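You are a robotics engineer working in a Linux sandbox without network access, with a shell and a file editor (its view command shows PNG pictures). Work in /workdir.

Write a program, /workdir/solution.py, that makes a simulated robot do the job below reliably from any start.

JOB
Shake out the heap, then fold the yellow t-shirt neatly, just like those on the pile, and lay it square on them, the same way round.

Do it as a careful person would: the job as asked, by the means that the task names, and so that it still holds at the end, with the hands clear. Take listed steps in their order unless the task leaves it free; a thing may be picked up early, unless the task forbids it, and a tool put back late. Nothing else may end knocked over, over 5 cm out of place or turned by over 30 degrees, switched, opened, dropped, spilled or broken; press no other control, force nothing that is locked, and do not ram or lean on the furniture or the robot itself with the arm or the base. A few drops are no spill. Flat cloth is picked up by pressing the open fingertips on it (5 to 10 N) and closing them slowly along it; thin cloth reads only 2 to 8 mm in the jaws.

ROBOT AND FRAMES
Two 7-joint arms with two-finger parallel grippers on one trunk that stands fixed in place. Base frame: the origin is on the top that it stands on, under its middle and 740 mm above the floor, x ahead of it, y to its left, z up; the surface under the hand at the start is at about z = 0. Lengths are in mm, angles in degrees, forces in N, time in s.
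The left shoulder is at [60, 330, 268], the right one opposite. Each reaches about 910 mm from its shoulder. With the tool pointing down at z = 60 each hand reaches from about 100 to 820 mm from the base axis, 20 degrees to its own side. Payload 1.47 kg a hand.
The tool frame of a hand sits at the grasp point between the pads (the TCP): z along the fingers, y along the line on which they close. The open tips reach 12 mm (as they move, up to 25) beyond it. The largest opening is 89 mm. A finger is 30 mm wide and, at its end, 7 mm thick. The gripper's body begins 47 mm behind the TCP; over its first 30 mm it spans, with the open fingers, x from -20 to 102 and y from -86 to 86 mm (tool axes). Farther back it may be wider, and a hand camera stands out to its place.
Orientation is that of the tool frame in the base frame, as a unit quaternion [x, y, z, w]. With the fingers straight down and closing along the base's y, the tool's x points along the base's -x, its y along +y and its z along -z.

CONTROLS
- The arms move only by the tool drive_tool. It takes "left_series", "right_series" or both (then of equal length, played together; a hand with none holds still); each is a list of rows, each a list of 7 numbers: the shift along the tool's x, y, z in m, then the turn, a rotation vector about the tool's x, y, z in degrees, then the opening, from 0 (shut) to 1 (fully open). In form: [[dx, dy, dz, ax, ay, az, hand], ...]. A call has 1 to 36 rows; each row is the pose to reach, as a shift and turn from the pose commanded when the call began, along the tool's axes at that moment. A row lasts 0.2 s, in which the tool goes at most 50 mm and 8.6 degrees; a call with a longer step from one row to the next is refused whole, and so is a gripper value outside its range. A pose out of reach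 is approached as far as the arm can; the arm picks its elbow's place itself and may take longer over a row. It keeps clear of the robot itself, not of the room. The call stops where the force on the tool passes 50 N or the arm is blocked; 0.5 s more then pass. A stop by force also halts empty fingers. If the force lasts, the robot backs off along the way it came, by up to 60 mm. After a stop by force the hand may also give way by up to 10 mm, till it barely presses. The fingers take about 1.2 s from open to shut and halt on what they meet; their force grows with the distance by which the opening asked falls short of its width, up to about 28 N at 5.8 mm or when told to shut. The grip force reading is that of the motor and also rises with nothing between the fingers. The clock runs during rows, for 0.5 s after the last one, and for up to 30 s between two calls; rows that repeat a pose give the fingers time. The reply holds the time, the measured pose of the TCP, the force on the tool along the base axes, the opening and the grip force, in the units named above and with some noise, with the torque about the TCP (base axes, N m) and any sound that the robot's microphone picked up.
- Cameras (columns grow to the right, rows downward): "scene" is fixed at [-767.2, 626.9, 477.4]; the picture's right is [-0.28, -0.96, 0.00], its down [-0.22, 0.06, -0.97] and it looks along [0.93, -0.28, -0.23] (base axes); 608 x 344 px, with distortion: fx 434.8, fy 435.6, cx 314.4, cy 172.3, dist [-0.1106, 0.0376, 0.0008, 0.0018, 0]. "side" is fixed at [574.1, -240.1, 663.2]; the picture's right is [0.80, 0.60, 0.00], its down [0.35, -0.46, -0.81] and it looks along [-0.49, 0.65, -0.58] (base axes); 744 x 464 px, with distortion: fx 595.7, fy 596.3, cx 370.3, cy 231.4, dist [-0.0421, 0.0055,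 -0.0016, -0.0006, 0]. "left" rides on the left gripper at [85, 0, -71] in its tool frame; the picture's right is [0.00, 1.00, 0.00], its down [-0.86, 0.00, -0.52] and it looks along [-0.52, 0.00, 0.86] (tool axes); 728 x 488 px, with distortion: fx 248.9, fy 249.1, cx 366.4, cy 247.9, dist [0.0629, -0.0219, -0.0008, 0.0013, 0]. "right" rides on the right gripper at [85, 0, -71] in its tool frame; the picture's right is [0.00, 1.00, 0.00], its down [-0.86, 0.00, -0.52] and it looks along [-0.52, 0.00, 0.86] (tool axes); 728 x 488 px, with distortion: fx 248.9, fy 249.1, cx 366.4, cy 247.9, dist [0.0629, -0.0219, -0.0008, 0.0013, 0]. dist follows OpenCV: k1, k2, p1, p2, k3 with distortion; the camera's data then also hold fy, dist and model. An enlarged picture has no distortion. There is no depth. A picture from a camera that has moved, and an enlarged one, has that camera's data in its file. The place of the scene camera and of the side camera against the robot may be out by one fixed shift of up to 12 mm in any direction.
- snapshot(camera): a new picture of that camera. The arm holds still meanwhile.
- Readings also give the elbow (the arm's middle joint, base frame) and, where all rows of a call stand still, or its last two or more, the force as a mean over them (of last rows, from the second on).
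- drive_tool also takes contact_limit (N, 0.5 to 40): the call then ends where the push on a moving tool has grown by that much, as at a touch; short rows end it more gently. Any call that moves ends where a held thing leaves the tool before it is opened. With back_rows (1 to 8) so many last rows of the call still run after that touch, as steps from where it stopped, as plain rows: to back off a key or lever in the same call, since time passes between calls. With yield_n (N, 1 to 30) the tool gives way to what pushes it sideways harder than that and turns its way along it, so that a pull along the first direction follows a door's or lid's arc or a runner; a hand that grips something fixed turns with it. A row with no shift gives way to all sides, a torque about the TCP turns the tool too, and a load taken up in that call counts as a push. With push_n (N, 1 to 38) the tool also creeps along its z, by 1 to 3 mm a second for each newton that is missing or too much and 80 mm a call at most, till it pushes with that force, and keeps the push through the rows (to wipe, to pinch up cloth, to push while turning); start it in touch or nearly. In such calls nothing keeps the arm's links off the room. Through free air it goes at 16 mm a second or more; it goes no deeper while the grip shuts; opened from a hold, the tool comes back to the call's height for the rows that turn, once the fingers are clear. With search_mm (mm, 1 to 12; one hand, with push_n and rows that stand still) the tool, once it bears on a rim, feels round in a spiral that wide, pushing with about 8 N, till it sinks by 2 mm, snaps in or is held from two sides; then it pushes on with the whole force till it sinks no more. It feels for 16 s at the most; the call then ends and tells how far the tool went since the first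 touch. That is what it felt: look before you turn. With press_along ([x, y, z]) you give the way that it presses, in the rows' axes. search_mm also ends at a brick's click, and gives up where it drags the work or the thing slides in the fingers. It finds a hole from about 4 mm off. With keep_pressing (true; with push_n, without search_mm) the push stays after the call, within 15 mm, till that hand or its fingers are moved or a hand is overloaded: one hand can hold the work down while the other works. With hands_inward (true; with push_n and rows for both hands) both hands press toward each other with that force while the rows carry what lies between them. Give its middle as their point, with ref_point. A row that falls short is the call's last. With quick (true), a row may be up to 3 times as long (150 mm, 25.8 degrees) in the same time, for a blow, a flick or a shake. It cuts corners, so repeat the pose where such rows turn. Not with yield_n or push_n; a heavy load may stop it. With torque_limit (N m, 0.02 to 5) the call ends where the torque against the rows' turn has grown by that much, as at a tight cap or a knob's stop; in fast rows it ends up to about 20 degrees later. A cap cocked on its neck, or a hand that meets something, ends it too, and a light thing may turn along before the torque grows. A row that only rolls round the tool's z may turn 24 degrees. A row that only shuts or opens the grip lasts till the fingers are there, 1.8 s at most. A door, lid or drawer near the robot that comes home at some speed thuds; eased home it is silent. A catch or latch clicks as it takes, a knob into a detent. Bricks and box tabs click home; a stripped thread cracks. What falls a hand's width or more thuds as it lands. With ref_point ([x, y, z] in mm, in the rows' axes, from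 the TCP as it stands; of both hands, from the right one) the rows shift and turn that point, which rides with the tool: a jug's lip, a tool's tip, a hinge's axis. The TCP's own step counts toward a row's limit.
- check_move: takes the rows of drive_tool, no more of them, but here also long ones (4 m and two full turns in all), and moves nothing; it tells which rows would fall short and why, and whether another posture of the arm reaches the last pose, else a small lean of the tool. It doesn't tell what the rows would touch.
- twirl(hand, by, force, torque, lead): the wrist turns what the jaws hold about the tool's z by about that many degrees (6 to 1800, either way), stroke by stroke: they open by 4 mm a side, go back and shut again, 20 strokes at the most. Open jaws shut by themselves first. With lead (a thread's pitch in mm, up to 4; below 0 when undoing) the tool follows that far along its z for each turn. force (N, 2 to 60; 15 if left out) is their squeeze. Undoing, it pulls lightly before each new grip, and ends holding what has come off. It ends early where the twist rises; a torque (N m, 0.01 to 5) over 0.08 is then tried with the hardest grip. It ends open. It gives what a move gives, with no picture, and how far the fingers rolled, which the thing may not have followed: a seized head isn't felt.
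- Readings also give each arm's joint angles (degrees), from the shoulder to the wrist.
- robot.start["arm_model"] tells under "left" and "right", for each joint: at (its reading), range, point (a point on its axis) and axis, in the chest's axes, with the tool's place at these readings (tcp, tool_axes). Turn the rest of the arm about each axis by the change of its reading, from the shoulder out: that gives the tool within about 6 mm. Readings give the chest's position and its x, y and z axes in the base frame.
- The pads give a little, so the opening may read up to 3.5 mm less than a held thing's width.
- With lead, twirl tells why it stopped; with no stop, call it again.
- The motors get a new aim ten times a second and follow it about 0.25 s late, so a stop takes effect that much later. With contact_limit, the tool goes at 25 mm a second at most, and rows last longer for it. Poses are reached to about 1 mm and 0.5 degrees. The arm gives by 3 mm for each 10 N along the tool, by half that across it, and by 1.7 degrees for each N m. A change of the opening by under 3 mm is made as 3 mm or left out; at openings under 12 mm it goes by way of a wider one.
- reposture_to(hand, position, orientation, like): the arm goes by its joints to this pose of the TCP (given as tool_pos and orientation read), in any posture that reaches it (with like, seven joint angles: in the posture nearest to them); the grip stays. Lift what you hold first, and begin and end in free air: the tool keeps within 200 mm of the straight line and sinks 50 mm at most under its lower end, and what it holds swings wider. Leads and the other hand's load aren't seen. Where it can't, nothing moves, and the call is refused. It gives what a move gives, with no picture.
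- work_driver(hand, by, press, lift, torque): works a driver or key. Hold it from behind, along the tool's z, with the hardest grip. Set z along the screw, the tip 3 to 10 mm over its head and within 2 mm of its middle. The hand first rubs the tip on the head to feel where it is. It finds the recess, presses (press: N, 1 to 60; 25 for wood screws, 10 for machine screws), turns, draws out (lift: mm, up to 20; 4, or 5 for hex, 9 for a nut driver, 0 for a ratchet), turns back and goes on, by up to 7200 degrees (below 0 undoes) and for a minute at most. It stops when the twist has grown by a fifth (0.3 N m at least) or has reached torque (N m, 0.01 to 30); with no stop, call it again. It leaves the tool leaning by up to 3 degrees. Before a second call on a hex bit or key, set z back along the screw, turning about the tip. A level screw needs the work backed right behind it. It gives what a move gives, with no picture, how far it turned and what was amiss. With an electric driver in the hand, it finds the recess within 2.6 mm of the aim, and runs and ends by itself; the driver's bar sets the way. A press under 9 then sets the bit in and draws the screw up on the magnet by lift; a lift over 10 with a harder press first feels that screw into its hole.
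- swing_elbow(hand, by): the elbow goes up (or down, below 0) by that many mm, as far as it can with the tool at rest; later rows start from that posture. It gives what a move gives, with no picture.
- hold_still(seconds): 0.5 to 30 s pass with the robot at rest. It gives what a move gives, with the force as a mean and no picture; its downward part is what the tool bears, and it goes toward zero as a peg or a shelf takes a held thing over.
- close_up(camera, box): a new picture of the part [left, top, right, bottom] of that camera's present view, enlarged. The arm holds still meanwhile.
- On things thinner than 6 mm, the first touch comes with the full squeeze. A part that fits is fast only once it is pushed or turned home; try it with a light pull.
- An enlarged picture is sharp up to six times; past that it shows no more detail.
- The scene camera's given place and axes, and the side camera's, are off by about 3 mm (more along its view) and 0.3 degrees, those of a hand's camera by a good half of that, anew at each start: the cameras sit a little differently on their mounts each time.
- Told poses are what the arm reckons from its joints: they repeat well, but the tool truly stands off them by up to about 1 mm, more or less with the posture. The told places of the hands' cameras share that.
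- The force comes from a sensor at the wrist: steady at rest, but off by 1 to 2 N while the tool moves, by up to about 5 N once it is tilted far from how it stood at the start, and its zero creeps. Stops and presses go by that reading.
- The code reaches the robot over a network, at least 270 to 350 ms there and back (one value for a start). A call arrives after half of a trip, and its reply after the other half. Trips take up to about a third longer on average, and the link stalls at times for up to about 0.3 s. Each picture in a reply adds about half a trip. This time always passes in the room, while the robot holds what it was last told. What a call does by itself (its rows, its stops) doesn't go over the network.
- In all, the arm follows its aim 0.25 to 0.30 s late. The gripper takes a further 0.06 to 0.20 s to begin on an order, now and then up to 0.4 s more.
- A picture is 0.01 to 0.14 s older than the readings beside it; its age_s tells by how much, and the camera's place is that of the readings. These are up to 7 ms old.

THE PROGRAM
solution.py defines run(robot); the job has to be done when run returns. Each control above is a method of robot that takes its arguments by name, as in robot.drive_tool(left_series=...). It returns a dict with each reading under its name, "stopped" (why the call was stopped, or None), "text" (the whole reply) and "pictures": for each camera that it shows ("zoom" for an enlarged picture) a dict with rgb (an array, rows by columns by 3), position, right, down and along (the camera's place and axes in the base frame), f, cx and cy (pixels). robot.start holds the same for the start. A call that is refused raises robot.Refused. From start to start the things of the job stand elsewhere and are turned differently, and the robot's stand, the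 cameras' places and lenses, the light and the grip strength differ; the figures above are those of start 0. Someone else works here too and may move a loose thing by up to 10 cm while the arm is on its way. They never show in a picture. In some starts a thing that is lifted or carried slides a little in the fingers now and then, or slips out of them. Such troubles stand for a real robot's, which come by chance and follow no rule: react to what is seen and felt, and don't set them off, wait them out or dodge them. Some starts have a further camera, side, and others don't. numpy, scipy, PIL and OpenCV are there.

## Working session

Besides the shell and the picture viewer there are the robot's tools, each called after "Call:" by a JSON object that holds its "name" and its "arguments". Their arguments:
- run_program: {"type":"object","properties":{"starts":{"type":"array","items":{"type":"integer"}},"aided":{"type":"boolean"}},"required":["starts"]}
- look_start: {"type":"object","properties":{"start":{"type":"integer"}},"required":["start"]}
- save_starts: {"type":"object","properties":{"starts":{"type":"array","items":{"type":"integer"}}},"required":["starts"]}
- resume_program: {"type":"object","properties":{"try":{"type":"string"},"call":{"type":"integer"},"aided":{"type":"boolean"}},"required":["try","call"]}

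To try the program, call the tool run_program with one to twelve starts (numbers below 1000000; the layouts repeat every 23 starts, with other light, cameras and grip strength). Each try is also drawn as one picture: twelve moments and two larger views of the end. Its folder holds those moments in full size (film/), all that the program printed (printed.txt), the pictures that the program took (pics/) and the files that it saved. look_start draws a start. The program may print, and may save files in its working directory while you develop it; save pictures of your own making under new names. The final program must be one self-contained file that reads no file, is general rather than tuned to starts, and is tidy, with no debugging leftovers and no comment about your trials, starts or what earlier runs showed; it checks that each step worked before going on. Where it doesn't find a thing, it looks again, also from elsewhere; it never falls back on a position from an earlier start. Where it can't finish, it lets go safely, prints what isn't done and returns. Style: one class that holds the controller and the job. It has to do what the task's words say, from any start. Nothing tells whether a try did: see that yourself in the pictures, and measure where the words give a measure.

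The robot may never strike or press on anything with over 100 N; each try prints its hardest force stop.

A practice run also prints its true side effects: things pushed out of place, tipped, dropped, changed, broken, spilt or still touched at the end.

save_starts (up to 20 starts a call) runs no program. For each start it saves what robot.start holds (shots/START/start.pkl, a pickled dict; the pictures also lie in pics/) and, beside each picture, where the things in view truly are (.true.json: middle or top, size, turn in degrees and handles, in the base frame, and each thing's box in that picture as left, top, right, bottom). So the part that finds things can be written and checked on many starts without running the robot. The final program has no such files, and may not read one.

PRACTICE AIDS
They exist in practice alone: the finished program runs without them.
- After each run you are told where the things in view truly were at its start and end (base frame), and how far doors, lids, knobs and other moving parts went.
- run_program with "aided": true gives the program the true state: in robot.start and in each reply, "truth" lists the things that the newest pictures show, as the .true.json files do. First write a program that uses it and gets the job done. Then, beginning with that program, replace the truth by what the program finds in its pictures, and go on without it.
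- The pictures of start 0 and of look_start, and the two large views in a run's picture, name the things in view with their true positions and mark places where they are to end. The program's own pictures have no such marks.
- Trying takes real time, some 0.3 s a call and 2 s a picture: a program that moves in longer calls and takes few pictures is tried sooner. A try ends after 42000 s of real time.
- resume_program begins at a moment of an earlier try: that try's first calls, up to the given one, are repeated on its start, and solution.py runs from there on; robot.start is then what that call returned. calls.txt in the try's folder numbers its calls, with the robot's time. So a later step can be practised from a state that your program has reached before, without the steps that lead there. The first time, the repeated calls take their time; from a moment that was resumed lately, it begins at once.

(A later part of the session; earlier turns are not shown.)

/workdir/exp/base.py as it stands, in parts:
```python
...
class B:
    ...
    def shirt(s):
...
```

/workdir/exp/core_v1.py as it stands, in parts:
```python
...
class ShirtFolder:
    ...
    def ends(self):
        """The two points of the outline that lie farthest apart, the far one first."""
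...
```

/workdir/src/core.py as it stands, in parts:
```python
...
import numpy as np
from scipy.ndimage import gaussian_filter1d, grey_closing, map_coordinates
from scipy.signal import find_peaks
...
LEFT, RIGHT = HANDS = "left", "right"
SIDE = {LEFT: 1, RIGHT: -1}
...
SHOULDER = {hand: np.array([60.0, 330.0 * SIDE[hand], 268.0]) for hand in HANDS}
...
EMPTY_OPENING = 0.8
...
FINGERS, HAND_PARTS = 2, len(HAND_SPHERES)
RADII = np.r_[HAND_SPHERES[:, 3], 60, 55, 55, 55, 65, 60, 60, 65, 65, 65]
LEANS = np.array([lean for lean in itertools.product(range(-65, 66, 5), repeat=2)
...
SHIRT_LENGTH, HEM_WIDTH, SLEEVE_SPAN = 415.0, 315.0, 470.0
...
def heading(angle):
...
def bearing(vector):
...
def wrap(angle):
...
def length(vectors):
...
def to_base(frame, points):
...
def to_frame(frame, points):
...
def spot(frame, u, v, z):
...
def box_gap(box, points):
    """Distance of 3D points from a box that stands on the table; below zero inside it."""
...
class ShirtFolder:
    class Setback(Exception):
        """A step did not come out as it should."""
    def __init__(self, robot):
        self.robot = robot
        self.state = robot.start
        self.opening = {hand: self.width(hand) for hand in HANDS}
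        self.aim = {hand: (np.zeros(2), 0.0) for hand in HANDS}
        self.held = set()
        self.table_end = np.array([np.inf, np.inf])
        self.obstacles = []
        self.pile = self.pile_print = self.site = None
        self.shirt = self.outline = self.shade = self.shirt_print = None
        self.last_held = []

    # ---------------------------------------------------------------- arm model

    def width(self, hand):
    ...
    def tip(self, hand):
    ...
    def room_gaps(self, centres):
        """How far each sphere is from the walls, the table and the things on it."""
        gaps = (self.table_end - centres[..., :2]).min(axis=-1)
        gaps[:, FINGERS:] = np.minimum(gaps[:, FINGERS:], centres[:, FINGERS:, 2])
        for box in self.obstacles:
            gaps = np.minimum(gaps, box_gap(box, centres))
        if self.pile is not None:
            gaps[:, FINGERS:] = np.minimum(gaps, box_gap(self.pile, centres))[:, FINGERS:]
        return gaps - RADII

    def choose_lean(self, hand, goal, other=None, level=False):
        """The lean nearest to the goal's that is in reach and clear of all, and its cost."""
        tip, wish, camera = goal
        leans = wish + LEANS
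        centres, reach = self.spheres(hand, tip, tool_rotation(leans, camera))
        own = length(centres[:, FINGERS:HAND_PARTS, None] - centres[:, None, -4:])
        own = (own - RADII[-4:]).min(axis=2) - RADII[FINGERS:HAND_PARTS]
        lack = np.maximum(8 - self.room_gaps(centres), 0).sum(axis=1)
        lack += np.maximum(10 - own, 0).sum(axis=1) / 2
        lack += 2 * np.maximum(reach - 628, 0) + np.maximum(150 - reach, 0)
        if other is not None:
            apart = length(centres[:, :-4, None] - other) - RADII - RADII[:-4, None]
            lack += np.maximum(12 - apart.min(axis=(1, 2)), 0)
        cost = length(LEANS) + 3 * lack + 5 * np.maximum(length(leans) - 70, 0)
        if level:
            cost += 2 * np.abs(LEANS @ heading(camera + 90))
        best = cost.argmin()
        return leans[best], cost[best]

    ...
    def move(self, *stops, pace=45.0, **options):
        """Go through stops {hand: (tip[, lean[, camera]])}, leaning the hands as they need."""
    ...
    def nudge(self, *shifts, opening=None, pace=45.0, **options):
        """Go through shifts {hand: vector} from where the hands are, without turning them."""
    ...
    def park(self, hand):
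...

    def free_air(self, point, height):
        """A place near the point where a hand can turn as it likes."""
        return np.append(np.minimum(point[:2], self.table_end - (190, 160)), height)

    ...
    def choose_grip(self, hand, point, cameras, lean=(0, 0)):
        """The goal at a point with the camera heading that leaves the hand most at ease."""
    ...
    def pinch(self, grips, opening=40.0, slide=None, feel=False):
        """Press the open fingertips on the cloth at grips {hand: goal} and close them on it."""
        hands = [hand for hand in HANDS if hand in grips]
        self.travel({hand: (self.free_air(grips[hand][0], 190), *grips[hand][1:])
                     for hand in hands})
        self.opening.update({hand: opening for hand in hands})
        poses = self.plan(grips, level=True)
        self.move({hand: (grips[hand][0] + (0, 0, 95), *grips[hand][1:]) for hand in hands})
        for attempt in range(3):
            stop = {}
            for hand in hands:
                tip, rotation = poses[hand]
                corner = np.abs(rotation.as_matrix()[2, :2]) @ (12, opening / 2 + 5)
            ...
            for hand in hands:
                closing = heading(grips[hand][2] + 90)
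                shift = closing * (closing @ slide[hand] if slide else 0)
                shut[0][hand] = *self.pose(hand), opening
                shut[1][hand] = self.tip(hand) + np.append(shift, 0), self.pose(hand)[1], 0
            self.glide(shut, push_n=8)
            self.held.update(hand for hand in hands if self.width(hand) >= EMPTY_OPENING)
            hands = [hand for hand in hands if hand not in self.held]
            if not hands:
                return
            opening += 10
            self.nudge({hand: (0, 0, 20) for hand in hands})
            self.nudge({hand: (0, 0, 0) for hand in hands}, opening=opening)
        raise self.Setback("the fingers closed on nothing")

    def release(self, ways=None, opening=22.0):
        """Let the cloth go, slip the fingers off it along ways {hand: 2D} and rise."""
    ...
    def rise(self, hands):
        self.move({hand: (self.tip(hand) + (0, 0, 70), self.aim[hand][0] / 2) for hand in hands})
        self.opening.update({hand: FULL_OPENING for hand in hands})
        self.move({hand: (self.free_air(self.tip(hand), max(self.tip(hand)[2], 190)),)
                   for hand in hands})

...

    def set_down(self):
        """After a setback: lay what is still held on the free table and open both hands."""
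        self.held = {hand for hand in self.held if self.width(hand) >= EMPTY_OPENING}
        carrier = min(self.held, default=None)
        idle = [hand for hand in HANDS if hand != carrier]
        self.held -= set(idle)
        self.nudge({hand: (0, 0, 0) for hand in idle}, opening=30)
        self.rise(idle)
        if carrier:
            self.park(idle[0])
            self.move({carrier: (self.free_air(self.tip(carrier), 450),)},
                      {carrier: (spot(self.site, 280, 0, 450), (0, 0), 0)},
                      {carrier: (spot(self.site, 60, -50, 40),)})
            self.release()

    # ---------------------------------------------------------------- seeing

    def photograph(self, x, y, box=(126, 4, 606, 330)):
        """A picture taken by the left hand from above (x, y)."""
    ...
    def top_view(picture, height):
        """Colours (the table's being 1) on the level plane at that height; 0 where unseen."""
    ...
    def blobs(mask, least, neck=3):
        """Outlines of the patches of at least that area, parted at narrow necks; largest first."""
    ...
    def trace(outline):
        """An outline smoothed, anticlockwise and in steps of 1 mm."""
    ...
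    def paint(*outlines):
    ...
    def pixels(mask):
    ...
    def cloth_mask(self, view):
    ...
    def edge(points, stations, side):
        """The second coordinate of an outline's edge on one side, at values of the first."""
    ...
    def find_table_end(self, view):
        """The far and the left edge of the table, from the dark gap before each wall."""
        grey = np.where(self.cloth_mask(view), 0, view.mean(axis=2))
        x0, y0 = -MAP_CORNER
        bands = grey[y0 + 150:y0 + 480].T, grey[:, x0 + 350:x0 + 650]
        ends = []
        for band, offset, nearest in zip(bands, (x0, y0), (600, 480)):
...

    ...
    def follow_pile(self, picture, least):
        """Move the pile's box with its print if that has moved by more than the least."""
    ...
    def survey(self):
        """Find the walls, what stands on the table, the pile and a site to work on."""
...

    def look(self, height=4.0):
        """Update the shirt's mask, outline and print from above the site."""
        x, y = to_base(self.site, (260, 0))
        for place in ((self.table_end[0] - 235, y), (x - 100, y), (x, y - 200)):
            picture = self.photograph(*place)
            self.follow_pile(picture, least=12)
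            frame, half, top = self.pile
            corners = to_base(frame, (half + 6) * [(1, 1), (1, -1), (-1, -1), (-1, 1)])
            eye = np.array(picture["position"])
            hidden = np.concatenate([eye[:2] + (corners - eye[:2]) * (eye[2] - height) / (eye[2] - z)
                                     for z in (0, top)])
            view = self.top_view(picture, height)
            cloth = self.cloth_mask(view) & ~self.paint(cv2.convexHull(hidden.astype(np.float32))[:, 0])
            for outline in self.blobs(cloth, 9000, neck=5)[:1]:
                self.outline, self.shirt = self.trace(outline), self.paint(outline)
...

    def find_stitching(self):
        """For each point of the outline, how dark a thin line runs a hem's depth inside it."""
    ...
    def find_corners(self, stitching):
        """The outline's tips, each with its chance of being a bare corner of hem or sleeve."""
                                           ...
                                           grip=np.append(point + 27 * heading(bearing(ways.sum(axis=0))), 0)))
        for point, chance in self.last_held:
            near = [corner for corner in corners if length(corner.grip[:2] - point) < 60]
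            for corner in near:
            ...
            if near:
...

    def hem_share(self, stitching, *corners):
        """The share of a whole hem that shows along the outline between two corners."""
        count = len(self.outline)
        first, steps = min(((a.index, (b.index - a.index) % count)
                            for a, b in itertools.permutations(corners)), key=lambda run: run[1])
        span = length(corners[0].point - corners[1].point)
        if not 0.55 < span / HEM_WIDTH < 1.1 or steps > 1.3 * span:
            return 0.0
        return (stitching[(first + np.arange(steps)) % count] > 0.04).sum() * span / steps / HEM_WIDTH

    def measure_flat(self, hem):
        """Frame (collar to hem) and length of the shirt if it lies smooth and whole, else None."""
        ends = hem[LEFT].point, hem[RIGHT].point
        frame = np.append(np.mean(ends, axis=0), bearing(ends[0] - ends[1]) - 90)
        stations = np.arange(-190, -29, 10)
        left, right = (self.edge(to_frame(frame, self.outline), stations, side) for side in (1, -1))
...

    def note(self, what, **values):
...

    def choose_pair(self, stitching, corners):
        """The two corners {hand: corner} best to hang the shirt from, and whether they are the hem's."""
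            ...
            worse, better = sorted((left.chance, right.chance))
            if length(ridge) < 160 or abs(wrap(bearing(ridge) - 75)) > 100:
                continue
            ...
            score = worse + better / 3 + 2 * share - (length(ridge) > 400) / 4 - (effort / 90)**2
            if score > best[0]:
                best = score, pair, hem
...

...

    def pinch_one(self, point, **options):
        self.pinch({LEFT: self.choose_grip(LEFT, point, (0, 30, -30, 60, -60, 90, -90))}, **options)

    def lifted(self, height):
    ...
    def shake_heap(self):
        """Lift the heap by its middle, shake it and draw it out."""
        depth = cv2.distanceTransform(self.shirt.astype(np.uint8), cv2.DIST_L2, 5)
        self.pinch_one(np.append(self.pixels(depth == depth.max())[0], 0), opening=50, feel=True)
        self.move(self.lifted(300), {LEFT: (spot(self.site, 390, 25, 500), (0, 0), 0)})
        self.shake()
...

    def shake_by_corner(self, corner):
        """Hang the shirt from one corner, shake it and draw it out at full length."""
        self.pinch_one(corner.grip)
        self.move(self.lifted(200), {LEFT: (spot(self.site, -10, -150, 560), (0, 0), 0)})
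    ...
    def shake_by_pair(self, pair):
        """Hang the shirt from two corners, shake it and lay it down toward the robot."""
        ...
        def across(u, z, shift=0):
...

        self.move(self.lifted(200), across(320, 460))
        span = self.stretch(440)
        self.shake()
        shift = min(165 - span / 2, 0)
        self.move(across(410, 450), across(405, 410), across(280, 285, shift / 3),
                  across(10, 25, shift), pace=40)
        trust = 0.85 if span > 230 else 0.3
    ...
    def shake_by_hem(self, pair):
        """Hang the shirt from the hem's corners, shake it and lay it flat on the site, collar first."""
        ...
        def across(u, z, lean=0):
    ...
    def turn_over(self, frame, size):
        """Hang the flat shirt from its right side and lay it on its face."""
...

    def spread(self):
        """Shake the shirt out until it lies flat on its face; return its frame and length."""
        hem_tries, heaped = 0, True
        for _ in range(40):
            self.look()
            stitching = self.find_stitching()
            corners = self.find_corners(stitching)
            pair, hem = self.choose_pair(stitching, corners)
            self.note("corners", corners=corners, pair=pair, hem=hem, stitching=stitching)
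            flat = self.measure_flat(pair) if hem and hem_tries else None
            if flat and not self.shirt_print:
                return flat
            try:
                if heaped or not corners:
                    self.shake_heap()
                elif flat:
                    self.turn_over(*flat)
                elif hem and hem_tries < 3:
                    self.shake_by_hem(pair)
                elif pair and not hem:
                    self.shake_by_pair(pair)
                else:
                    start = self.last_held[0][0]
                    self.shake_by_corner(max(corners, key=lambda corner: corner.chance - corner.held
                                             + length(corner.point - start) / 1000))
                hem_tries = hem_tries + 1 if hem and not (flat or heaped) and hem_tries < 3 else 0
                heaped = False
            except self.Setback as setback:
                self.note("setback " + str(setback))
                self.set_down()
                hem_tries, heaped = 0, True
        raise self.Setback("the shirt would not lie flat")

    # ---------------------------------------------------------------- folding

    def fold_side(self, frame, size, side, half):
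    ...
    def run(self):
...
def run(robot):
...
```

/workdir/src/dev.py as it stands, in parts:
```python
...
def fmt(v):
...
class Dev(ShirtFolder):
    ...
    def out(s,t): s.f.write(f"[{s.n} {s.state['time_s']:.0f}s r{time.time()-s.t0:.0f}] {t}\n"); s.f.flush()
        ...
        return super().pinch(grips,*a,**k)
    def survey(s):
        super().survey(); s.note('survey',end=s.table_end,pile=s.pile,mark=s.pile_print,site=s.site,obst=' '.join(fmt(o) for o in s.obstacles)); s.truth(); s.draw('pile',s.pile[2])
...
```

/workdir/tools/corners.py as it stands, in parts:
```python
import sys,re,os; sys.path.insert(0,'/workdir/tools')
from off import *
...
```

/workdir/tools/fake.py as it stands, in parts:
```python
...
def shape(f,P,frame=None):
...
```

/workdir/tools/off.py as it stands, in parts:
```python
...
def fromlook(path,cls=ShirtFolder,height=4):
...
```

View /workdir/viz/a.jpg

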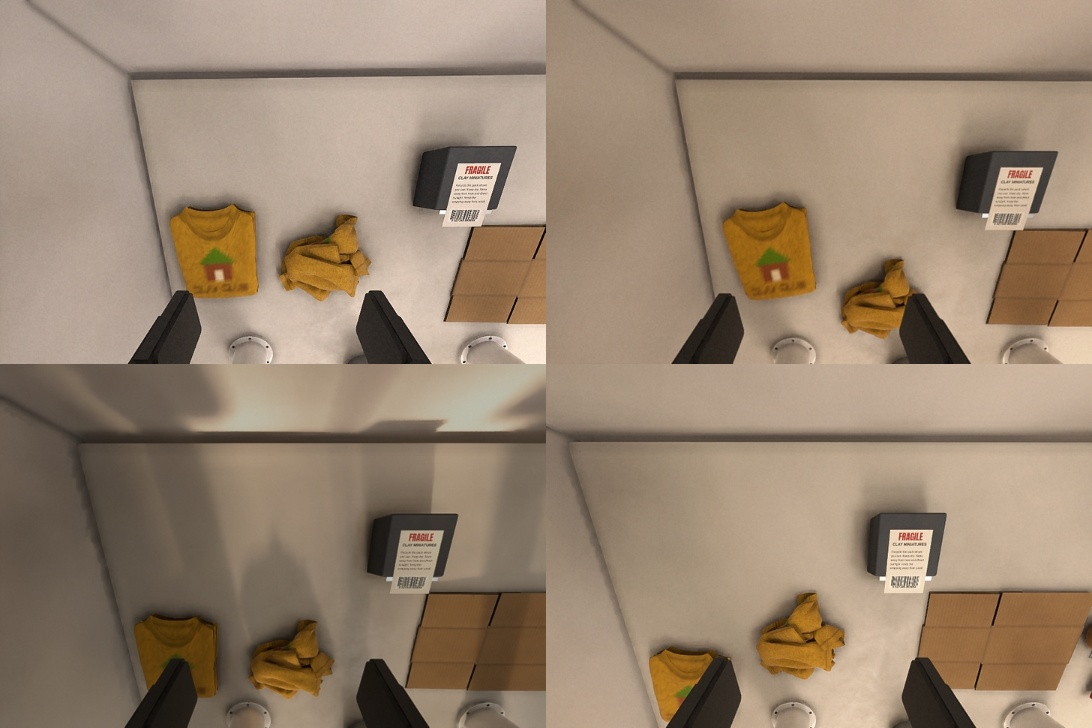

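```bash
cd /workdir; cp src/core.py exp/core_v2.py; cat > /tmp/ed.py <<'E'
import re
def edit(pairs,path='/workdir/src/core.py'):
    s=open(path).read()
    for a,b in pairs:
        assert s.count(a)==1,(s.count(a),a)
        s=s.replace(a,b)
    open(path,'w').write(s)
def method(name,text,path='/workdir/src/core.py',after=None):
    s=open(path).read()
    pat=lambda n: re.search(r'^(    @staticmethod\n)?    def '+n+r'\(.*?(?=^    def |^    @static|^    # -----|^\S)',s,re.S|re.M)
    m=pat(name); text=text.strip('\n')+'\n\n' if text.strip() else ''
    if m:
        if s[m.end()]!=' ': text+='\n'
        s=s[:m.start()]+text+s[m.end():]
    else: m=pat(after); s=s[:m.end()]+text+s[m.end():]
    open(path,'w').write(s)
E
cp /tmp/ed.py tools/ed.py; cat > /tmp/e1.py <<'E'
import sys; sys.path.insert(0,'/workdir/tools')
from ed import *
edit([
("60, 55, 55, 55, 65, 60, 60, 65, 65, 65]","60, 55, 55, 70, 115, 60, 60, 65, 65, 65]"),
("np.maximum(150 - reach, 0)","np.maximum(185 - reach, 0)"),
("            gaps = np.minimum(gaps, box_gap(box, centres))\n","            gaps = np.minimum(gaps, box_gap(box, centres) - 5)\n"),
("        self.last_held = []\n\n","        self.last_held, self.missed = [], []\n\n"),
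("grey = np.where(self.cloth_mask(view), 0, view.mean(axis=2))","grey = view.mean(axis=2) * ~binary_dilation(self.cloth_mask(view) | (view[..., 1] == 0), iterations=4)"),
("import gaussian_filter1d","import binary_dilation, gaussian_filter1d"),
("        hands = [hand for hand in HANDS if hand in grips]\n","        hands = [hand for hand in HANDS if hand in grips]\n        self.missed += [grips[hand][0][:2] for hand in hands]\n"),
("            if not hands:\n                return\n","            if not hands:\n                self.missed.clear()\n                return\n"),
])
method('free_air','''
    def free_air(self, hand, point, height):
        """A place near the point where the hand can turn as it likes."""
        outward = np.minimum(point[:2], self.table_end - (190, 160)) - SHOULDER[hand][:2]
        return np.append(SHOULDER[hand][:2] + outward * max(260 / length(outward), 1), height)
''')
edit([("self.free_air(grips[hand][0], 190)","self.free_air(hand, grips[hand][0], 190)"),
("self.free_air(self.tip(hand), max(self.tip(hand)[2], 190))","self.free_air(hand, self.tip(hand), max(self.tip(hand)[2], 190))")])
method('set_down','''
    def set_down(self):
        """Draw what is still held out over the site and take both hands away."""
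        self.held = {hand for hand in self.held if self.width(hand) >= EMPTY_OPENING}
        carrier = min(self.held, default=None)
        idle = [hand for hand in HANDS if hand != carrier]
        self.held -= set(idle)
        self.nudge({hand: (0, 0, 0) for hand in idle}, opening=30)
        self.rise(idle)
        if carrier:
            self.move({carrier: (self.free_air(carrier, self.tip(carrier), 450), (0, 0))})
            self.park(idle[0])
            self.move({carrier: (spot(self.site, 10, -110, 500), (0, 0), self.site[2])})
            self.move({carrier: (spot(self.site, 90, -50, 380),)}, {carrier: (spot(self.site, 370, 10, 20),)})
            self.last_held = [(self.tip(carrier)[:2], 0.4)]
            self.release({carrier: heading(self.site[2])})
''')
method('recover','''
    def recover(self, setback):
        print(f"Setback: {setback}.")
        for _ in range(3):
            try:
                return self.set_down()
            except self.Setback as further:
                print(f"Setback: {further}.")
        raise self.Setback("the hands could not be freed")
''',after='set_down')
method('look','''
    def look(self, height=4.0):
        """Update the shirt's mask, outline and print from above the site."""
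        x, y = self.table_end[0] - 235, to_base(self.site, (260, 0))[1]
        for place in ((x, y), (x - 100, y), (x, y - 200), (x, self.table_end[1] - 170)):
            picture = self.photograph(*place)
            if self.find_shirt(picture, height):
                middle = (self.outline[:, 1].min() + self.outline[:, 1].max()) / 2
                if abs(middle - place[1]) > 85:
                    picture = self.photograph(place[0], min(middle, self.table_end[1] - 170))
                    self.find_shirt(picture, height)
                return picture
        raise self.Setback("the shirt was not found")
''')
method('find_shirt','''
    def find_shirt(self, picture, height):
        """Take the largest patch of cloth beside the pile as the shirt; False if there is none."""
        self.follow_pile(picture, least=12)
        frame, half, top = self.pile
        corners = to_base(frame, (half + 6) * [(1, 1), (1, -1), (-1, -1), (-1, 1)])
        eye = np.array(picture["position"])
        hidden = np.concatenate([eye[:2] + (corners - eye[:2]) * (eye[2] - height) / (eye[2] - z)
                                 for z in (0, top)])
        view = self.top_view(picture, height)
        cloth = self.cloth_mask(view) & ~self.paint(cv2.convexHull(hidden.astype(np.float32))[:, 0])
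        patches = self.blobs(cloth, 9000, neck=5)
        if patches:
            self.outline, self.shirt = self.trace(patches[0]), self.paint(patches[0])
            red, green, _ = np.moveaxis(view, -1, 0)
            self.shade = np.log(red + green + 0.01)
            self.shirt_print = (self.shirt & (red < 0.95 * green)).sum() > 300
        return bool(patches)
''',after='survey')
edit([("""        for point, chance in self.last_held:
            near =""","""        corners = [corner for corner in corners
                   if all(length(corner.grip[:2] - point) > 12 for point in self.missed)]
        for point, chance in self.last_held:
            near =""")])
method('hem_share','''
    def hem_share(self, stitching, *corners):
        """How much of a whole hem shows between two corners, by its stitching and its shape."""
        count = len(self.outline)
        first, steps = min(((a.index, (b.index - a.index) % count)
                            for a, b in itertools.permutations(corners)), key=lambda run: run[1])
        hem, *sides = (self.outline[(start + step) % count] - self.outline[start % count]
                       for start, step in ((first, steps), (first, -120), (first + steps, 120)))
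        share = length(hem) / HEM_WIDTH
        if not 0.55 < share < 1.12 or steps > 1.3 * length(hem):
            return 0.0
        square = share > 0.86 and steps < 1.12 * length(hem) and all(
            length(side) > 105 and abs(wrap(bearing(side) - bearing(hem) - 90)) < 22 for side in sides)
        return share * (stitching[(first + np.arange(steps)) % count] > 0.04).mean() + 0.43 * square
''')
method('measure_flat','''
    def measure_flat(self):
        """Frame (collar to hem), length and flaw of the shirt as spread on the site; 1 is a fault."""
        points = to_frame(self.site, self.outline)
        stations = points[:, 0].max() - np.arange(40, 191, 10)
        sides = np.array([self.edge(points, stations, side) for side in (1, -1)])
        axis = np.polyfit(stations, sides.mean(axis=0), 1)
        hull = cv2.convexHull(points.astype(np.float32))[:, 0]
        collar = min(zip(hull, np.roll(hull, 1, axis=0)),
                     key=lambda ends: length(np.mean(ends, axis=0) - (points[:, 0].min(), axis[1]))
                     - min(length(ends[0] - ends[1]), 100))
        neck = np.mean(collar, axis=0)
        waist = np.array([stations[4], np.polyval(axis, stations[4])])
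        frame = np.append(to_base(self.site, neck), self.site[2] + bearing(waist - neck))
        points = to_frame(frame, self.outline)
        size = np.median(self.edge(points[:, ::-1], range(-120, 121, 20), 1))
        shoulders = np.array([self.edge(points[:, ::-1], side * np.arange(60, 116, 5), -1)
                              for side in (1, -1)])
        sleeves = points[points[:, 0] < 200, 1]
        flaws = dict(
            size=abs(size - SHIRT_LENGTH) / 25,
            hem=abs(HEM_WIDTH - 5 - (sides[0] - sides[1])[:3].mean()) / 25,
            sides=max(np.abs(side - np.polyval(np.polyfit(stations, side, 1), stations)).max()
                      for side in sides) / 11,
            neck=abs(neck[1] - np.polyval(axis, neck[0])) / 28,
            collar=abs(length(collar[0] - collar[1]) - 102) / 35,
            skew=np.abs(shoulders[0] - shoulders[1]).mean() / 15,
            slope=(shoulders.max() - 25) / 22,
            sleeves=(195 - min(sleeves.max(initial=0), -sleeves.min(initial=0))) / 28)
        self.note("flat", frame=frame, length=size, **flaws)
        return frame, size, max(flaws.values())
''')
edit([("            if length(ridge) < 160 or","            if length(ridge) < 190 or"),
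("            if score > best[0]:","            if score > best[0] and effort < 100:"),
("""        shift = min(165 - span / 2, 0)
        self.move(across(410, 450), across(405, 410), across(280, 285, shift / 3),
                  across(10, 25, shift), pace=40)""","""        self.move(across(410, 450, 30), across(405, 410, 30), across(280, 285, 10),
                  across(20, 25, min(165 - span / 2, 0)), pace=40)"""),
("self.move(self.lifted(200), across(320, 460))","self.move(self.lifted(200), across(320, 460, 20))"),
("""        depth = cv2.distanceTransform(self.shirt.astype(np.uint8), cv2.DIST_L2, 5)
        self.pinch_one(np.append(self.pixels(depth == depth.max())[0], 0), opening=50, feel=True)
""","""        depths = cv2.distanceTransform(self.shirt.astype(np.uint8), cv2.DIST_L2, 5)[self.shirt]
        points = np.c_[self.pixels(self.shirt), 0 * depths]
        room = [box_gap(box, points) for box in self.obstacles + [self.pile]]
        room += [*(self.table_end - points[:, :2]).T]
        room += [4 * length(points[:, :2] - point) for point in self.missed]
        self.pinch_one(points[(depths + np.minimum(np.min(room, axis=0), 90)).argmax()],
                       opening=50, feel=True)
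"""),
])
method('shoulder_pair','''
    def shoulder_pair(self, frame):
        points = to_frame(frame, self.outline)[:, ::-1]
        grips = {hand: spot(frame, self.edge(points, [115 * side], -1)[0] + 22, 112 * side, 0)
                 for hand, side in SIDE.items()}
        return {hand: SimpleNamespace(point=grip[:2], grip=grip, chance=0.0) for hand, grip in grips.items()}
''',after='choose_pair')
method('choose_corner','''
    def choose_corner(self, corners):
        """A corner in easy reach that hung free the last time, if there is one."""
        def worth(corner):
            effort = self.choose_lean(LEFT, self.single_grip(corner.grip), level=True)[1]
            away = min((length(corner.point - point) for point, _ in self.last_held), default=0)
            return corner.chance - corner.held + away / 1000 - (effort / 90)**2

        best = max(corners, key=worth, default=None)
        return best if best and worth(best) > -0.3 else None
''',after='choose_pair')
method('pinch_one','''
    def single_grip(self, point):
        return self.choose_grip(LEFT, point, (0, 30, -30, 60, -60, 90, -90))
''')
edit([("""self.pinch_one(points[(depths + np.minimum(np.min(room, axis=0), 90)).argmax()],
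                       opening=50, feel=True)""","""best = (depths + np.minimum(np.min(room, axis=0), 90)).argmax()
        self.pinch({LEFT: self.single_grip(points[best])}, opening=50, feel=True)"""),
("self.pinch_one(corner.grip)","self.pinch({LEFT: self.single_grip(corner.grip)})")])
method('spread','''
    def spread(self):
        """Shake the shirt out until it lies flat on its face; return its frame and length."""
        hem_runs, leeway = 0, 1.0
        for _ in range(40):
            self.look()
            frame, size, flaw = self.measure_flat()
            if flaw < leeway and hem_runs and not self.shirt_print:
                return frame, size
            stitching = self.find_stitching()
            corners = self.find_corners(stitching)
            pair, hem = self.choose_pair(stitching, corners)
            self.note("corners", corners=corners, pair=pair, hem=hem, stitching=stitching)
            laid_out, runs, hem_runs = hem_runs and flaw < 2.2, hem_runs, 0
            try:
                if not self.last_held:
                    self.shake_heap()
                elif laid_out and self.shirt_print:
                    self.turn_over(frame, size)
                elif laid_out:
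                    leeway += 0.15
                    self.shake_by_pair(self.shoulder_pair(frame))
                elif hem and runs < 2:
                    self.shake_by_hem(pair)
                    hem_runs = runs + 1
                elif pair and not hem:
                    self.shake_by_pair(pair)
                elif corner := self.choose_corner(corners):
                    self.shake_by_corner(corner)
                else:
                    self.shake_heap()
            except self.Setback as setback:
                self.recover(setback)
        raise self.Setback("the shirt would not lie flat")
''')
edit([("""                self.note("setback " + str(setback))
                self.set_down()
""","""                self.recover(setback)
""")])
edit([("    def survey(s):","    def recover(s,e): s.note('setback '+str(e)); return super().recover(e)\n    def survey(s):")],'/workdir/src/dev.py')
E
python3 /tmp/e1.py && cat > tools/flat.py <<'E'
import sys; sys.path.insert(0,'/workdir/tools')
from off import *
for path in sys.argv[1:]:
    f=fromlook(path); out={}
    f.note=lambda w,**v: out.update(v)
    fr,size,flaw=f.measure_flat()
    if flaw<4: print(path[5:-9],f'{flaw:.1f}',fmt(out.pop('frame')),' '.join(f'{k}{v:.1f}' for k,v in out.items()))
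E
python3 tools/flat.py runs/029_*/v*look.pkl 2>&1 | tail -30; cat tools/corners.py | tail -20
```

```text
029_start0/v05 1.7 [206,290,6] length428.6 size0.5 hem1.7 sides0.4 neck1.5 collar0.5 skew0.7 slope0.7 sleeves0.9
029_start10/v06 0.8 [211,276,10] length426.1 size0.4 hem0.0 sides0.1 neck0.8 collar0.0 skew0.1 slope0.2 sleeves-0.1
029_start10/v08 4.0 [191,273,17] length349.8 size2.6 hem1.8 sides0.6 neck0.6 collar4.0 skew1.6 slope0.3 sleeves2.1
029_start14/v05 2.2 [219,125,7] length414.8 size0.0 hem1.0 sides0.4 neck0.7 collar0.1 skew1.2 slope2.2 sleeves1.2
029_start2/v06 1.2 [224,185,5] length417.6 size0.1 hem1.0 sides0.8 neck0.7 collar0.1 skew0.3 slope0.6 sleeves1.2
029_start2/v09 1.0 [220,219,4] length422.4 size0.3 hem0.3 sides0.1 neck0.2 collar0.0 skew1.0 slope0.8 sleeves1.0
029_start6/v06 3.8 [199,259,16] length382.1 size1.3 hem0.7 sides2.9 neck3.0 collar3.8 skew0.5 slope-0.1 sleeves2.5
029_start6/v09 0.6 [224,267,11] length419.2 size0.2 hem0.0 sides0.1 neck0.2 collar0.1 skew0.5 slope0.6 sleeves-0.2
def draw(f,path,extra):
    v=f.top_view(f.picture,4); k=150/np.median(v[f.shirt][:,0])*1.25
    im=np.ascontiguousarray(np.clip(v*k,0,255).astype(np.uint8)[:,:,::-1]); P=lambda p:tuple(np.round(np.asarray(p[:2])-MAP_CORNER).astype(int).tolist())
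    extra(im,P); T=truth(path)
    if T is not None:
        for c,col in zip(T,[(0,0,255)]*2+[(255,0,0)]*2+[(0,160,0)]): cv2.circle(im,P(c),7,col,2 if c[2]<3.5 else 1)
    y=int(f.outline[:,1].min()+f.outline[:,1].max())//2+400
    im=np.ascontiguousarray(np.swapaxes(im[y-210:y+210,150:710],0,1)[::-1,::-1]); cv2.putText(im,path[5:8]+path[14:-9],(3,14),0,0.5,(0,0,200),1); return im
def grid(ims,cols,out='/workdir/viz/a.jpg',scale=0.75):
    while len(ims)%cols: ims.append(ims[0]*0)
    cv2.imwrite(out,cv2.resize(np.vstack([np.hstack(ims[i:i+cols]) for i in range(0,len(ims),cols)]),None,fx=scale,fy=scale,interpolation=cv2.INTER_AREA))
if __name__=='__main__':
    ims=[]
    for path in sys.argv[1:]:
        f=fromlook(path); p=trace(f); b,off=stitch(f,p)
        def ex(im,P):
            for q,r in zip(p,b):
                if r>0.025: cv2.circle(im,P(q),2 if r>0.045 else 1,(255,0,255) if r>0.045 else (255,255,0),-1)
        ims.append(draw(f,path,ex))
    grid(ims,6)
```

```bash
cd /workdir; python3 tools/pol.py $(ls runs/029_start{0,2,5,6,10,14,17,19,12}/v0[4-9]*look.pkl | head -48) >/dev/null; python3 tools/fake.py 3,12,0,5 all 2>&1 | cut -c1-170
```

```text
3 site [210,50,14] pile [277,376,5]
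 heap  21s cpu0.4 apart 179 room   3 own 174 reach 225-626 lean 15 j6  22 j7  63 p  0/ 0 | room   3 own 192 reach 371-371 lean  0 j6  83 j7   6 p  0/ 0 
 tip   22s cpu0.5 apart 106 room   3 own 298 reach 430-627 lean 15 j6  28 j7  69 p  0/ 0 | room   3 own 192 reach 371-371 lean  0 j6  83 j7   6 p  0/ 0 
 diag  24s cpu0.9 apart 137 room   1 own  37 reach 179-614 lean 22 j6  40 j7 163 p  0/ 0 | room   3 own 102 reach 190-628 lean 25 j6  24 j7  79 p  0/ 0 
 slv   24s cpu0.9 apart  51 room  -1 own  21 reach 179-614 lean 22 j6  47 j7 166 p 22/ 0 | room   3 own 102 reach 190-628 lean 25 j6  27 j7 115 p  0/ 0 
 hemL  24s cpu1.0 apart  11 room   3 own 144 reach 330-522 lean 25 j6  19 j7 134 p  0/ 0 | room   3 own 192 reach 371-596 lean 20 j6  37 j7  72 p  0/ 0 
 hemR  25s cpu1.1 apart  39 room  -5 own 170 reach 350-551 lean 35 j6  14 j7  45 p 25/ 1 | room   3 own 183 reach 242-596 lean 20 j6  22 j7  72 p  0/ 0 
 hemN  24s cpu1.0 apart  27 room   3 own  53 reach 186-522 lean 25 j6  19 j7 162 p 16/ 1 | room   3 own 173 reach 232-596 lean 20 j6  22 j7  73 p  0/ 0 
 hem   24s cpu1.0 apart  95 room   3 own 144 reach 349-522 lean 25 j6  19 j7 134 p  0/ 0 | room   3 own 192 reach 371-605 lean 20 j6  37 j7  28 p  0/ 0 
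 turn  20s cpu0.8 apart  45 room   3 own 318 reach 427-623 lean 16 j6  36 j7  48 p 10/ 2 | room   3 own 192 reach 283-544 lean  0 j6  24 j7  54 p  0/ 0 
 right 14s cpu0.7 apart  27 room   3 own 333 reach 431-582 lean 36 j6  11 j7  94 p  0/ 0 | room   3 own 192 reach 286-517 lean 36 j6  24 j7  19 p  0/ 0 
 left  13s cpu0.6 apart  12 room   3 own 316 reach 421-561 lean 36 j6  34 j7  45 p  0/ 0 | room   3 own 192 reach 308-533 lean 36 j6  -8 j7  57 p  0/ 0 
 half  18s cpu0.7 apart   9 room   3 own 113 reach 190-508 lean 43 j6  24 j7 146 p  4/ 2 | room   3 own 192 reach 250-617 lean 34 j6  10 j7 117 p 18/ 2 
 stack 18s cpu0.7 apart  -2 room   3 own 109 reach 197-371 lean 15 j6  11 j7  33 p 15/15 | room   3 own 192 reach 305-572 lean 26 j6  -9 j7  66 p 26/15 
12 site [180,20,18] pile [371,363,8]
 heap  21s cpu0.4 apart 168 room   3 own 162 reach 214-624 lean 10 j6  22 j7  68 p  0/ 0 | room   3 own 192 reach 371-371 lean  0 j6  83 j7   6 p  0/ 0 
 tip   22s cpu0.5 apart  91 room   3 own 290 reach 404-628 lean 16 j6  33 j7  72 p  0/ 0 | room   3 own 192 reach 371-371 lean  0 j6  83 j7   6 p  0/ 0 
 diag  24s cpu1.0 apart 132 room  -4 own  28 reach 179-578 lean 29 j6  36 j7 171 p  0/ 0 | room   3 own  86 reach 187-628 lean 21 j6  23 j7  87 p  0/ 0 
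 slv   24s cpu0.9 apart  17 room -34 own  50 reach 179-578 lean 29 j6  47 j7 152 p 25/ 2 | room   3 own  86 reach 187-628 lean 21 j6  33 j7 117 p  0/ 0 
 hemL  24s cpu1.0 apart  11 room  -2 own 122 reach 286-512 lean 30 j6  17 j7 152 p  0/ 0 | room   3 own 192 reach 371-575 lean 20 j6  33 j7  75 p  0/ 0 
 hemR   2s cpu0.2 apart  75 room   3 own 401 reach 519-545 lean  0 j6  54 j7  33 p -1/-1 | room   3 own 149 reach 232-371 lean  0 j6  45 j7  28 p -1/-1 !!no room for the 
 hemN  24s cpu0.9 apart  16 room  -2 own  88 reach 198-512 lean 30 j6  16 j7 149 p 22/ 0 | room   3 own 153 reach 197-575 lean 20 j6  22 j7  75 p  0/ 0 
 hem   23s cpu0.9 apart  60 room  -2 own 121 reach 318-512 lean 30 j6  16 j7 152 p  0/ 0 | room   3 own 192 reach 371-589 lean 20 j6  33 j7  76 p  0/ 0 
 turn  20s cpu0.8 apart  73 room   3 own 304 reach 383-626 lean 11 j6  33 j7  52 p  5/ 2 | room   3 own 190 reach 252-525 lean  0 j6  23 j7  53 p  0/ 0 
 right 13s cpu0.6 apart  55 room   3 own 297 reach 388-559 lean 36 j6   3 j7  98 p  0/ 0 | room   3 own 192 reach 261-471 lean 36 j6  23 j7  58 p  0/ 0 
 left  13s cpu0.6 apart  26 room   3 own 297 reach 375-537 lean 36 j6  30 j7  51 p  0/ 0 | room   3 own 192 reach 276-498 lean 36 j6  -9 j7  56 p  0/ 0 
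 half  18s cpu0.7 apart   9 room   2 own 107 reach 191-461 lean 43 j6  25 j7 160 p  4/ 2 | room   3 own 167 reach 214-611 lean 37 j6   9 j7 112 p 18/ 3 
 stack 19s cpu0.7 apart  10 room   3 own 137 reach 191-402 lean 15 j6   7 j7  44 p 15/15 | room   3 own 192 reach 353-621 lean 43 j6  22 j7  52 p 15/15 
0 site [220,265,10] pile [235,574,8]
 heap  21s cpu0.4 apart 332 room   3 own  84 reach 187-618 lean 15 j6  22 j7  36 p  0/ 0 | room   3 own 192 reach 371-371 lean  0 j6  83 j7   6 p  0/ 0 
 tip   23s cpu0.5 apart 310 room   3 own 229 reach 397-597 lean 25 j6   8 j7  55 p  0/ 0 | room   3 own 192 reach 371-371 lean  0 j6  83 j7   6 p  0/ 0 
 diag  24s cpu1.0 apart  14 room   3 own  62 reach 187-626 lean 21 j6  41 j7  75 p  0/ 0 | room   3 own 192 reach 313-628 lean 42 j6  30 j7  61 p  0/ 0 
 slv   25s cpu0.9 apart  75 room   3 own  62 reach 184-626 lean 21 j6  43 j7 143 p 21/ 3 | room   3 own 192 reach 313-627 lean 42 j6  30 j7 147 p 18/ 4 
 hemL  24s cpu1.0 apart   8 room   3 own 156 reach 363-527 lean 20 j6  22 j7  86 p  0/ 0 | room   3 own 192 reach 371-628 lean 30 j6  35 j7  58 p 21/ 7 
 hemR   2s cpu0.2 apart  27 room   3 own 346 reach 447-465 lean  0 j6  48 j7  61 p -1/-1 | room   3 own 192 reach 371-459 lean  0 j6  47 j7  54 p -1/-1 !!no room for the 
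 hemN  24s cpu1.0 apart  92 room   3 own  52 reach 186-527 lean 25 j6  22 j7  17 p 25/ 1 | room   3 own 192 reach 371-627 lean 25 j6  34 j7  58 p  0/ 0 
 hem   24s cpu1.0 apart 110 room   3 own 156 reach 370-527 lean 20 j6  22 j7  85 p  0/ 0 | room  -1 own 192 reach 371-627 lean 35 j6  32 j7  49 p 35/ 6 
 turn  20s cpu0.8 apart  11 room   3 own 323 reach 436-613 lean 20 j6  18 j7  28 p 15/ 3 | room   3 own 192 reach 371-628 lean 20 j6  37 j7  63 p  0/ 0 
 right 14s cpu0.6 apart   8 room   3 own 327 reach 439-519 lean 36 j6  33 j7  71 p  0/ 0 | room   3 own 192 reach 371-622 lean 25 j6  36 j7  19 p  0/ 0 
 left  13s cpu0.6 apart   9 room   3 own 313 reach 440-499 lean 36 j6  38 j7  21 p  0/ 0 | room   3 own 192 reach 371-625 lean 36 j6   3 j7  20 p 29/ 2 
 half  18s cpu0.7 apart  16 room   3 own  64 reach 183-542 lean 43 j6  46 j7  63 p 26/ 5 | room   3 own 192 reach 371-628 lean 33 j6  31 j7 133 p  7/ 2 
 stack 19s cpu0.7 apart  15 room  -4 own 162 reach 259-410 lean 15 j6  25 j7  61 p 15/15 | room   3 own 192 reach 371-626 lean 65 j6   6 j7  71 p 26/16 
5 site [240,165,10] pile [318,478,2]
 heap  22s cpu0.4 apart 266 room   3 own  87 reach 183-628 lean 18 j6  28 j7  48 p 10/ 0 | room   3 own 192 reach 371-371 lean  0 j6  83 j7   6 p  0/ 0 
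 tip   23s cpu0.5 apart 208 room   3 own 269 reach 385-620 lean 35 j6  -9 j7  61 p  0/ 0 | room   3 own 192 reach 371-371 lean  0 j6  83 j7   6 p  0/ 0 
 diag  24s cpu1.0 apart  68 room   3 own  48 reach 186-627 lean 22 j6  11 j7 112 p 22/ 1 | room   3 own 180 reach 249-625 lean 35 j6  27 j7  69 p  0/ 0 
 slv   24s cpu0.9 apart  55 room   3 own  19 reach 186-627 lean 22 j6  47 j7 168 p 22/ 1 | room   3 own 180 reach 249-627 lean 35 j6  27 j7 109 p  5/ 2 
 hemL  24s cpu1.0 apart   0 room   3 own 161 reach 364-529 lean 20 j6  22 j7 104 p  0/ 0 | room   3 own 192 reach 371-628 lean 20 j6  44 j7  66 p  0/ 0 
 hemR   2s cpu0.2 apart  47 room   3 own 363 reach 502-505 lean  0 j6  53 j7  85 p -1/-1 | room   3 own 192 reach 354-391 lean  0 j6  43 j7  45 p -1/-1 !!no room for the 
 hemN  24s cpu1.0 apart  84 room   3 own  25 reach 185-529 lean 25 j6  22 j7 168 p 25/ 1 | room   3 own 192 reach 338-627 lean 20 j6  27 j7  64 p  0/ 0 
 hem   25s cpu1.0 apart  84 room   3 own 161 reach 374-529 lean 20 j6  22 j7 104 p  0/ 0 | room   3 own 192 reach 371-627 lean 20 j6  39 j7 153 p 20/ 3 
 turn  21s cpu0.9 apart  19 room   3 own 312 reach 438-599 lean 30 j6   9 j7  36 p 25/ 4 | room   3 own 192 reach 371-612 lean 10 j6  31 j7  59 p  0/ 0 
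 right 14s cpu0.6 apart   3 room   3 own 332 reach 455-548 lean 36 j6  25 j7  82 p  7/ 1 | room   3 own 192 reach 319-629 lean 36 j6   9 j7  63 p 16/ 2 
 left  13s cpu0.6 apart   4 room   3 own 313 reach 439-483 lean 37 j6  38 j7  28 p  0/ 0 | room   3 own 192 reach 371-620 lean 36 j6  -3 j7  60 p  5/ 5 
 half  18s cpu0.6 apart  10 room   3 own  91 reach 180-529 lean 43 j6  35 j7 123 p 14/ 5 | room   3 own 192 reach 349-629 lean 34 j6  11 j7 128 p 31/ 3 
 stack 20s cpu0.7 apart   1 room  -4 own 117 reach 207-398 lean 18 j6  20 j7  41 p 15/15 | room   2 own 192 reach 364-628 lean 57 j6 -25 j7  67 p 42/12 
```

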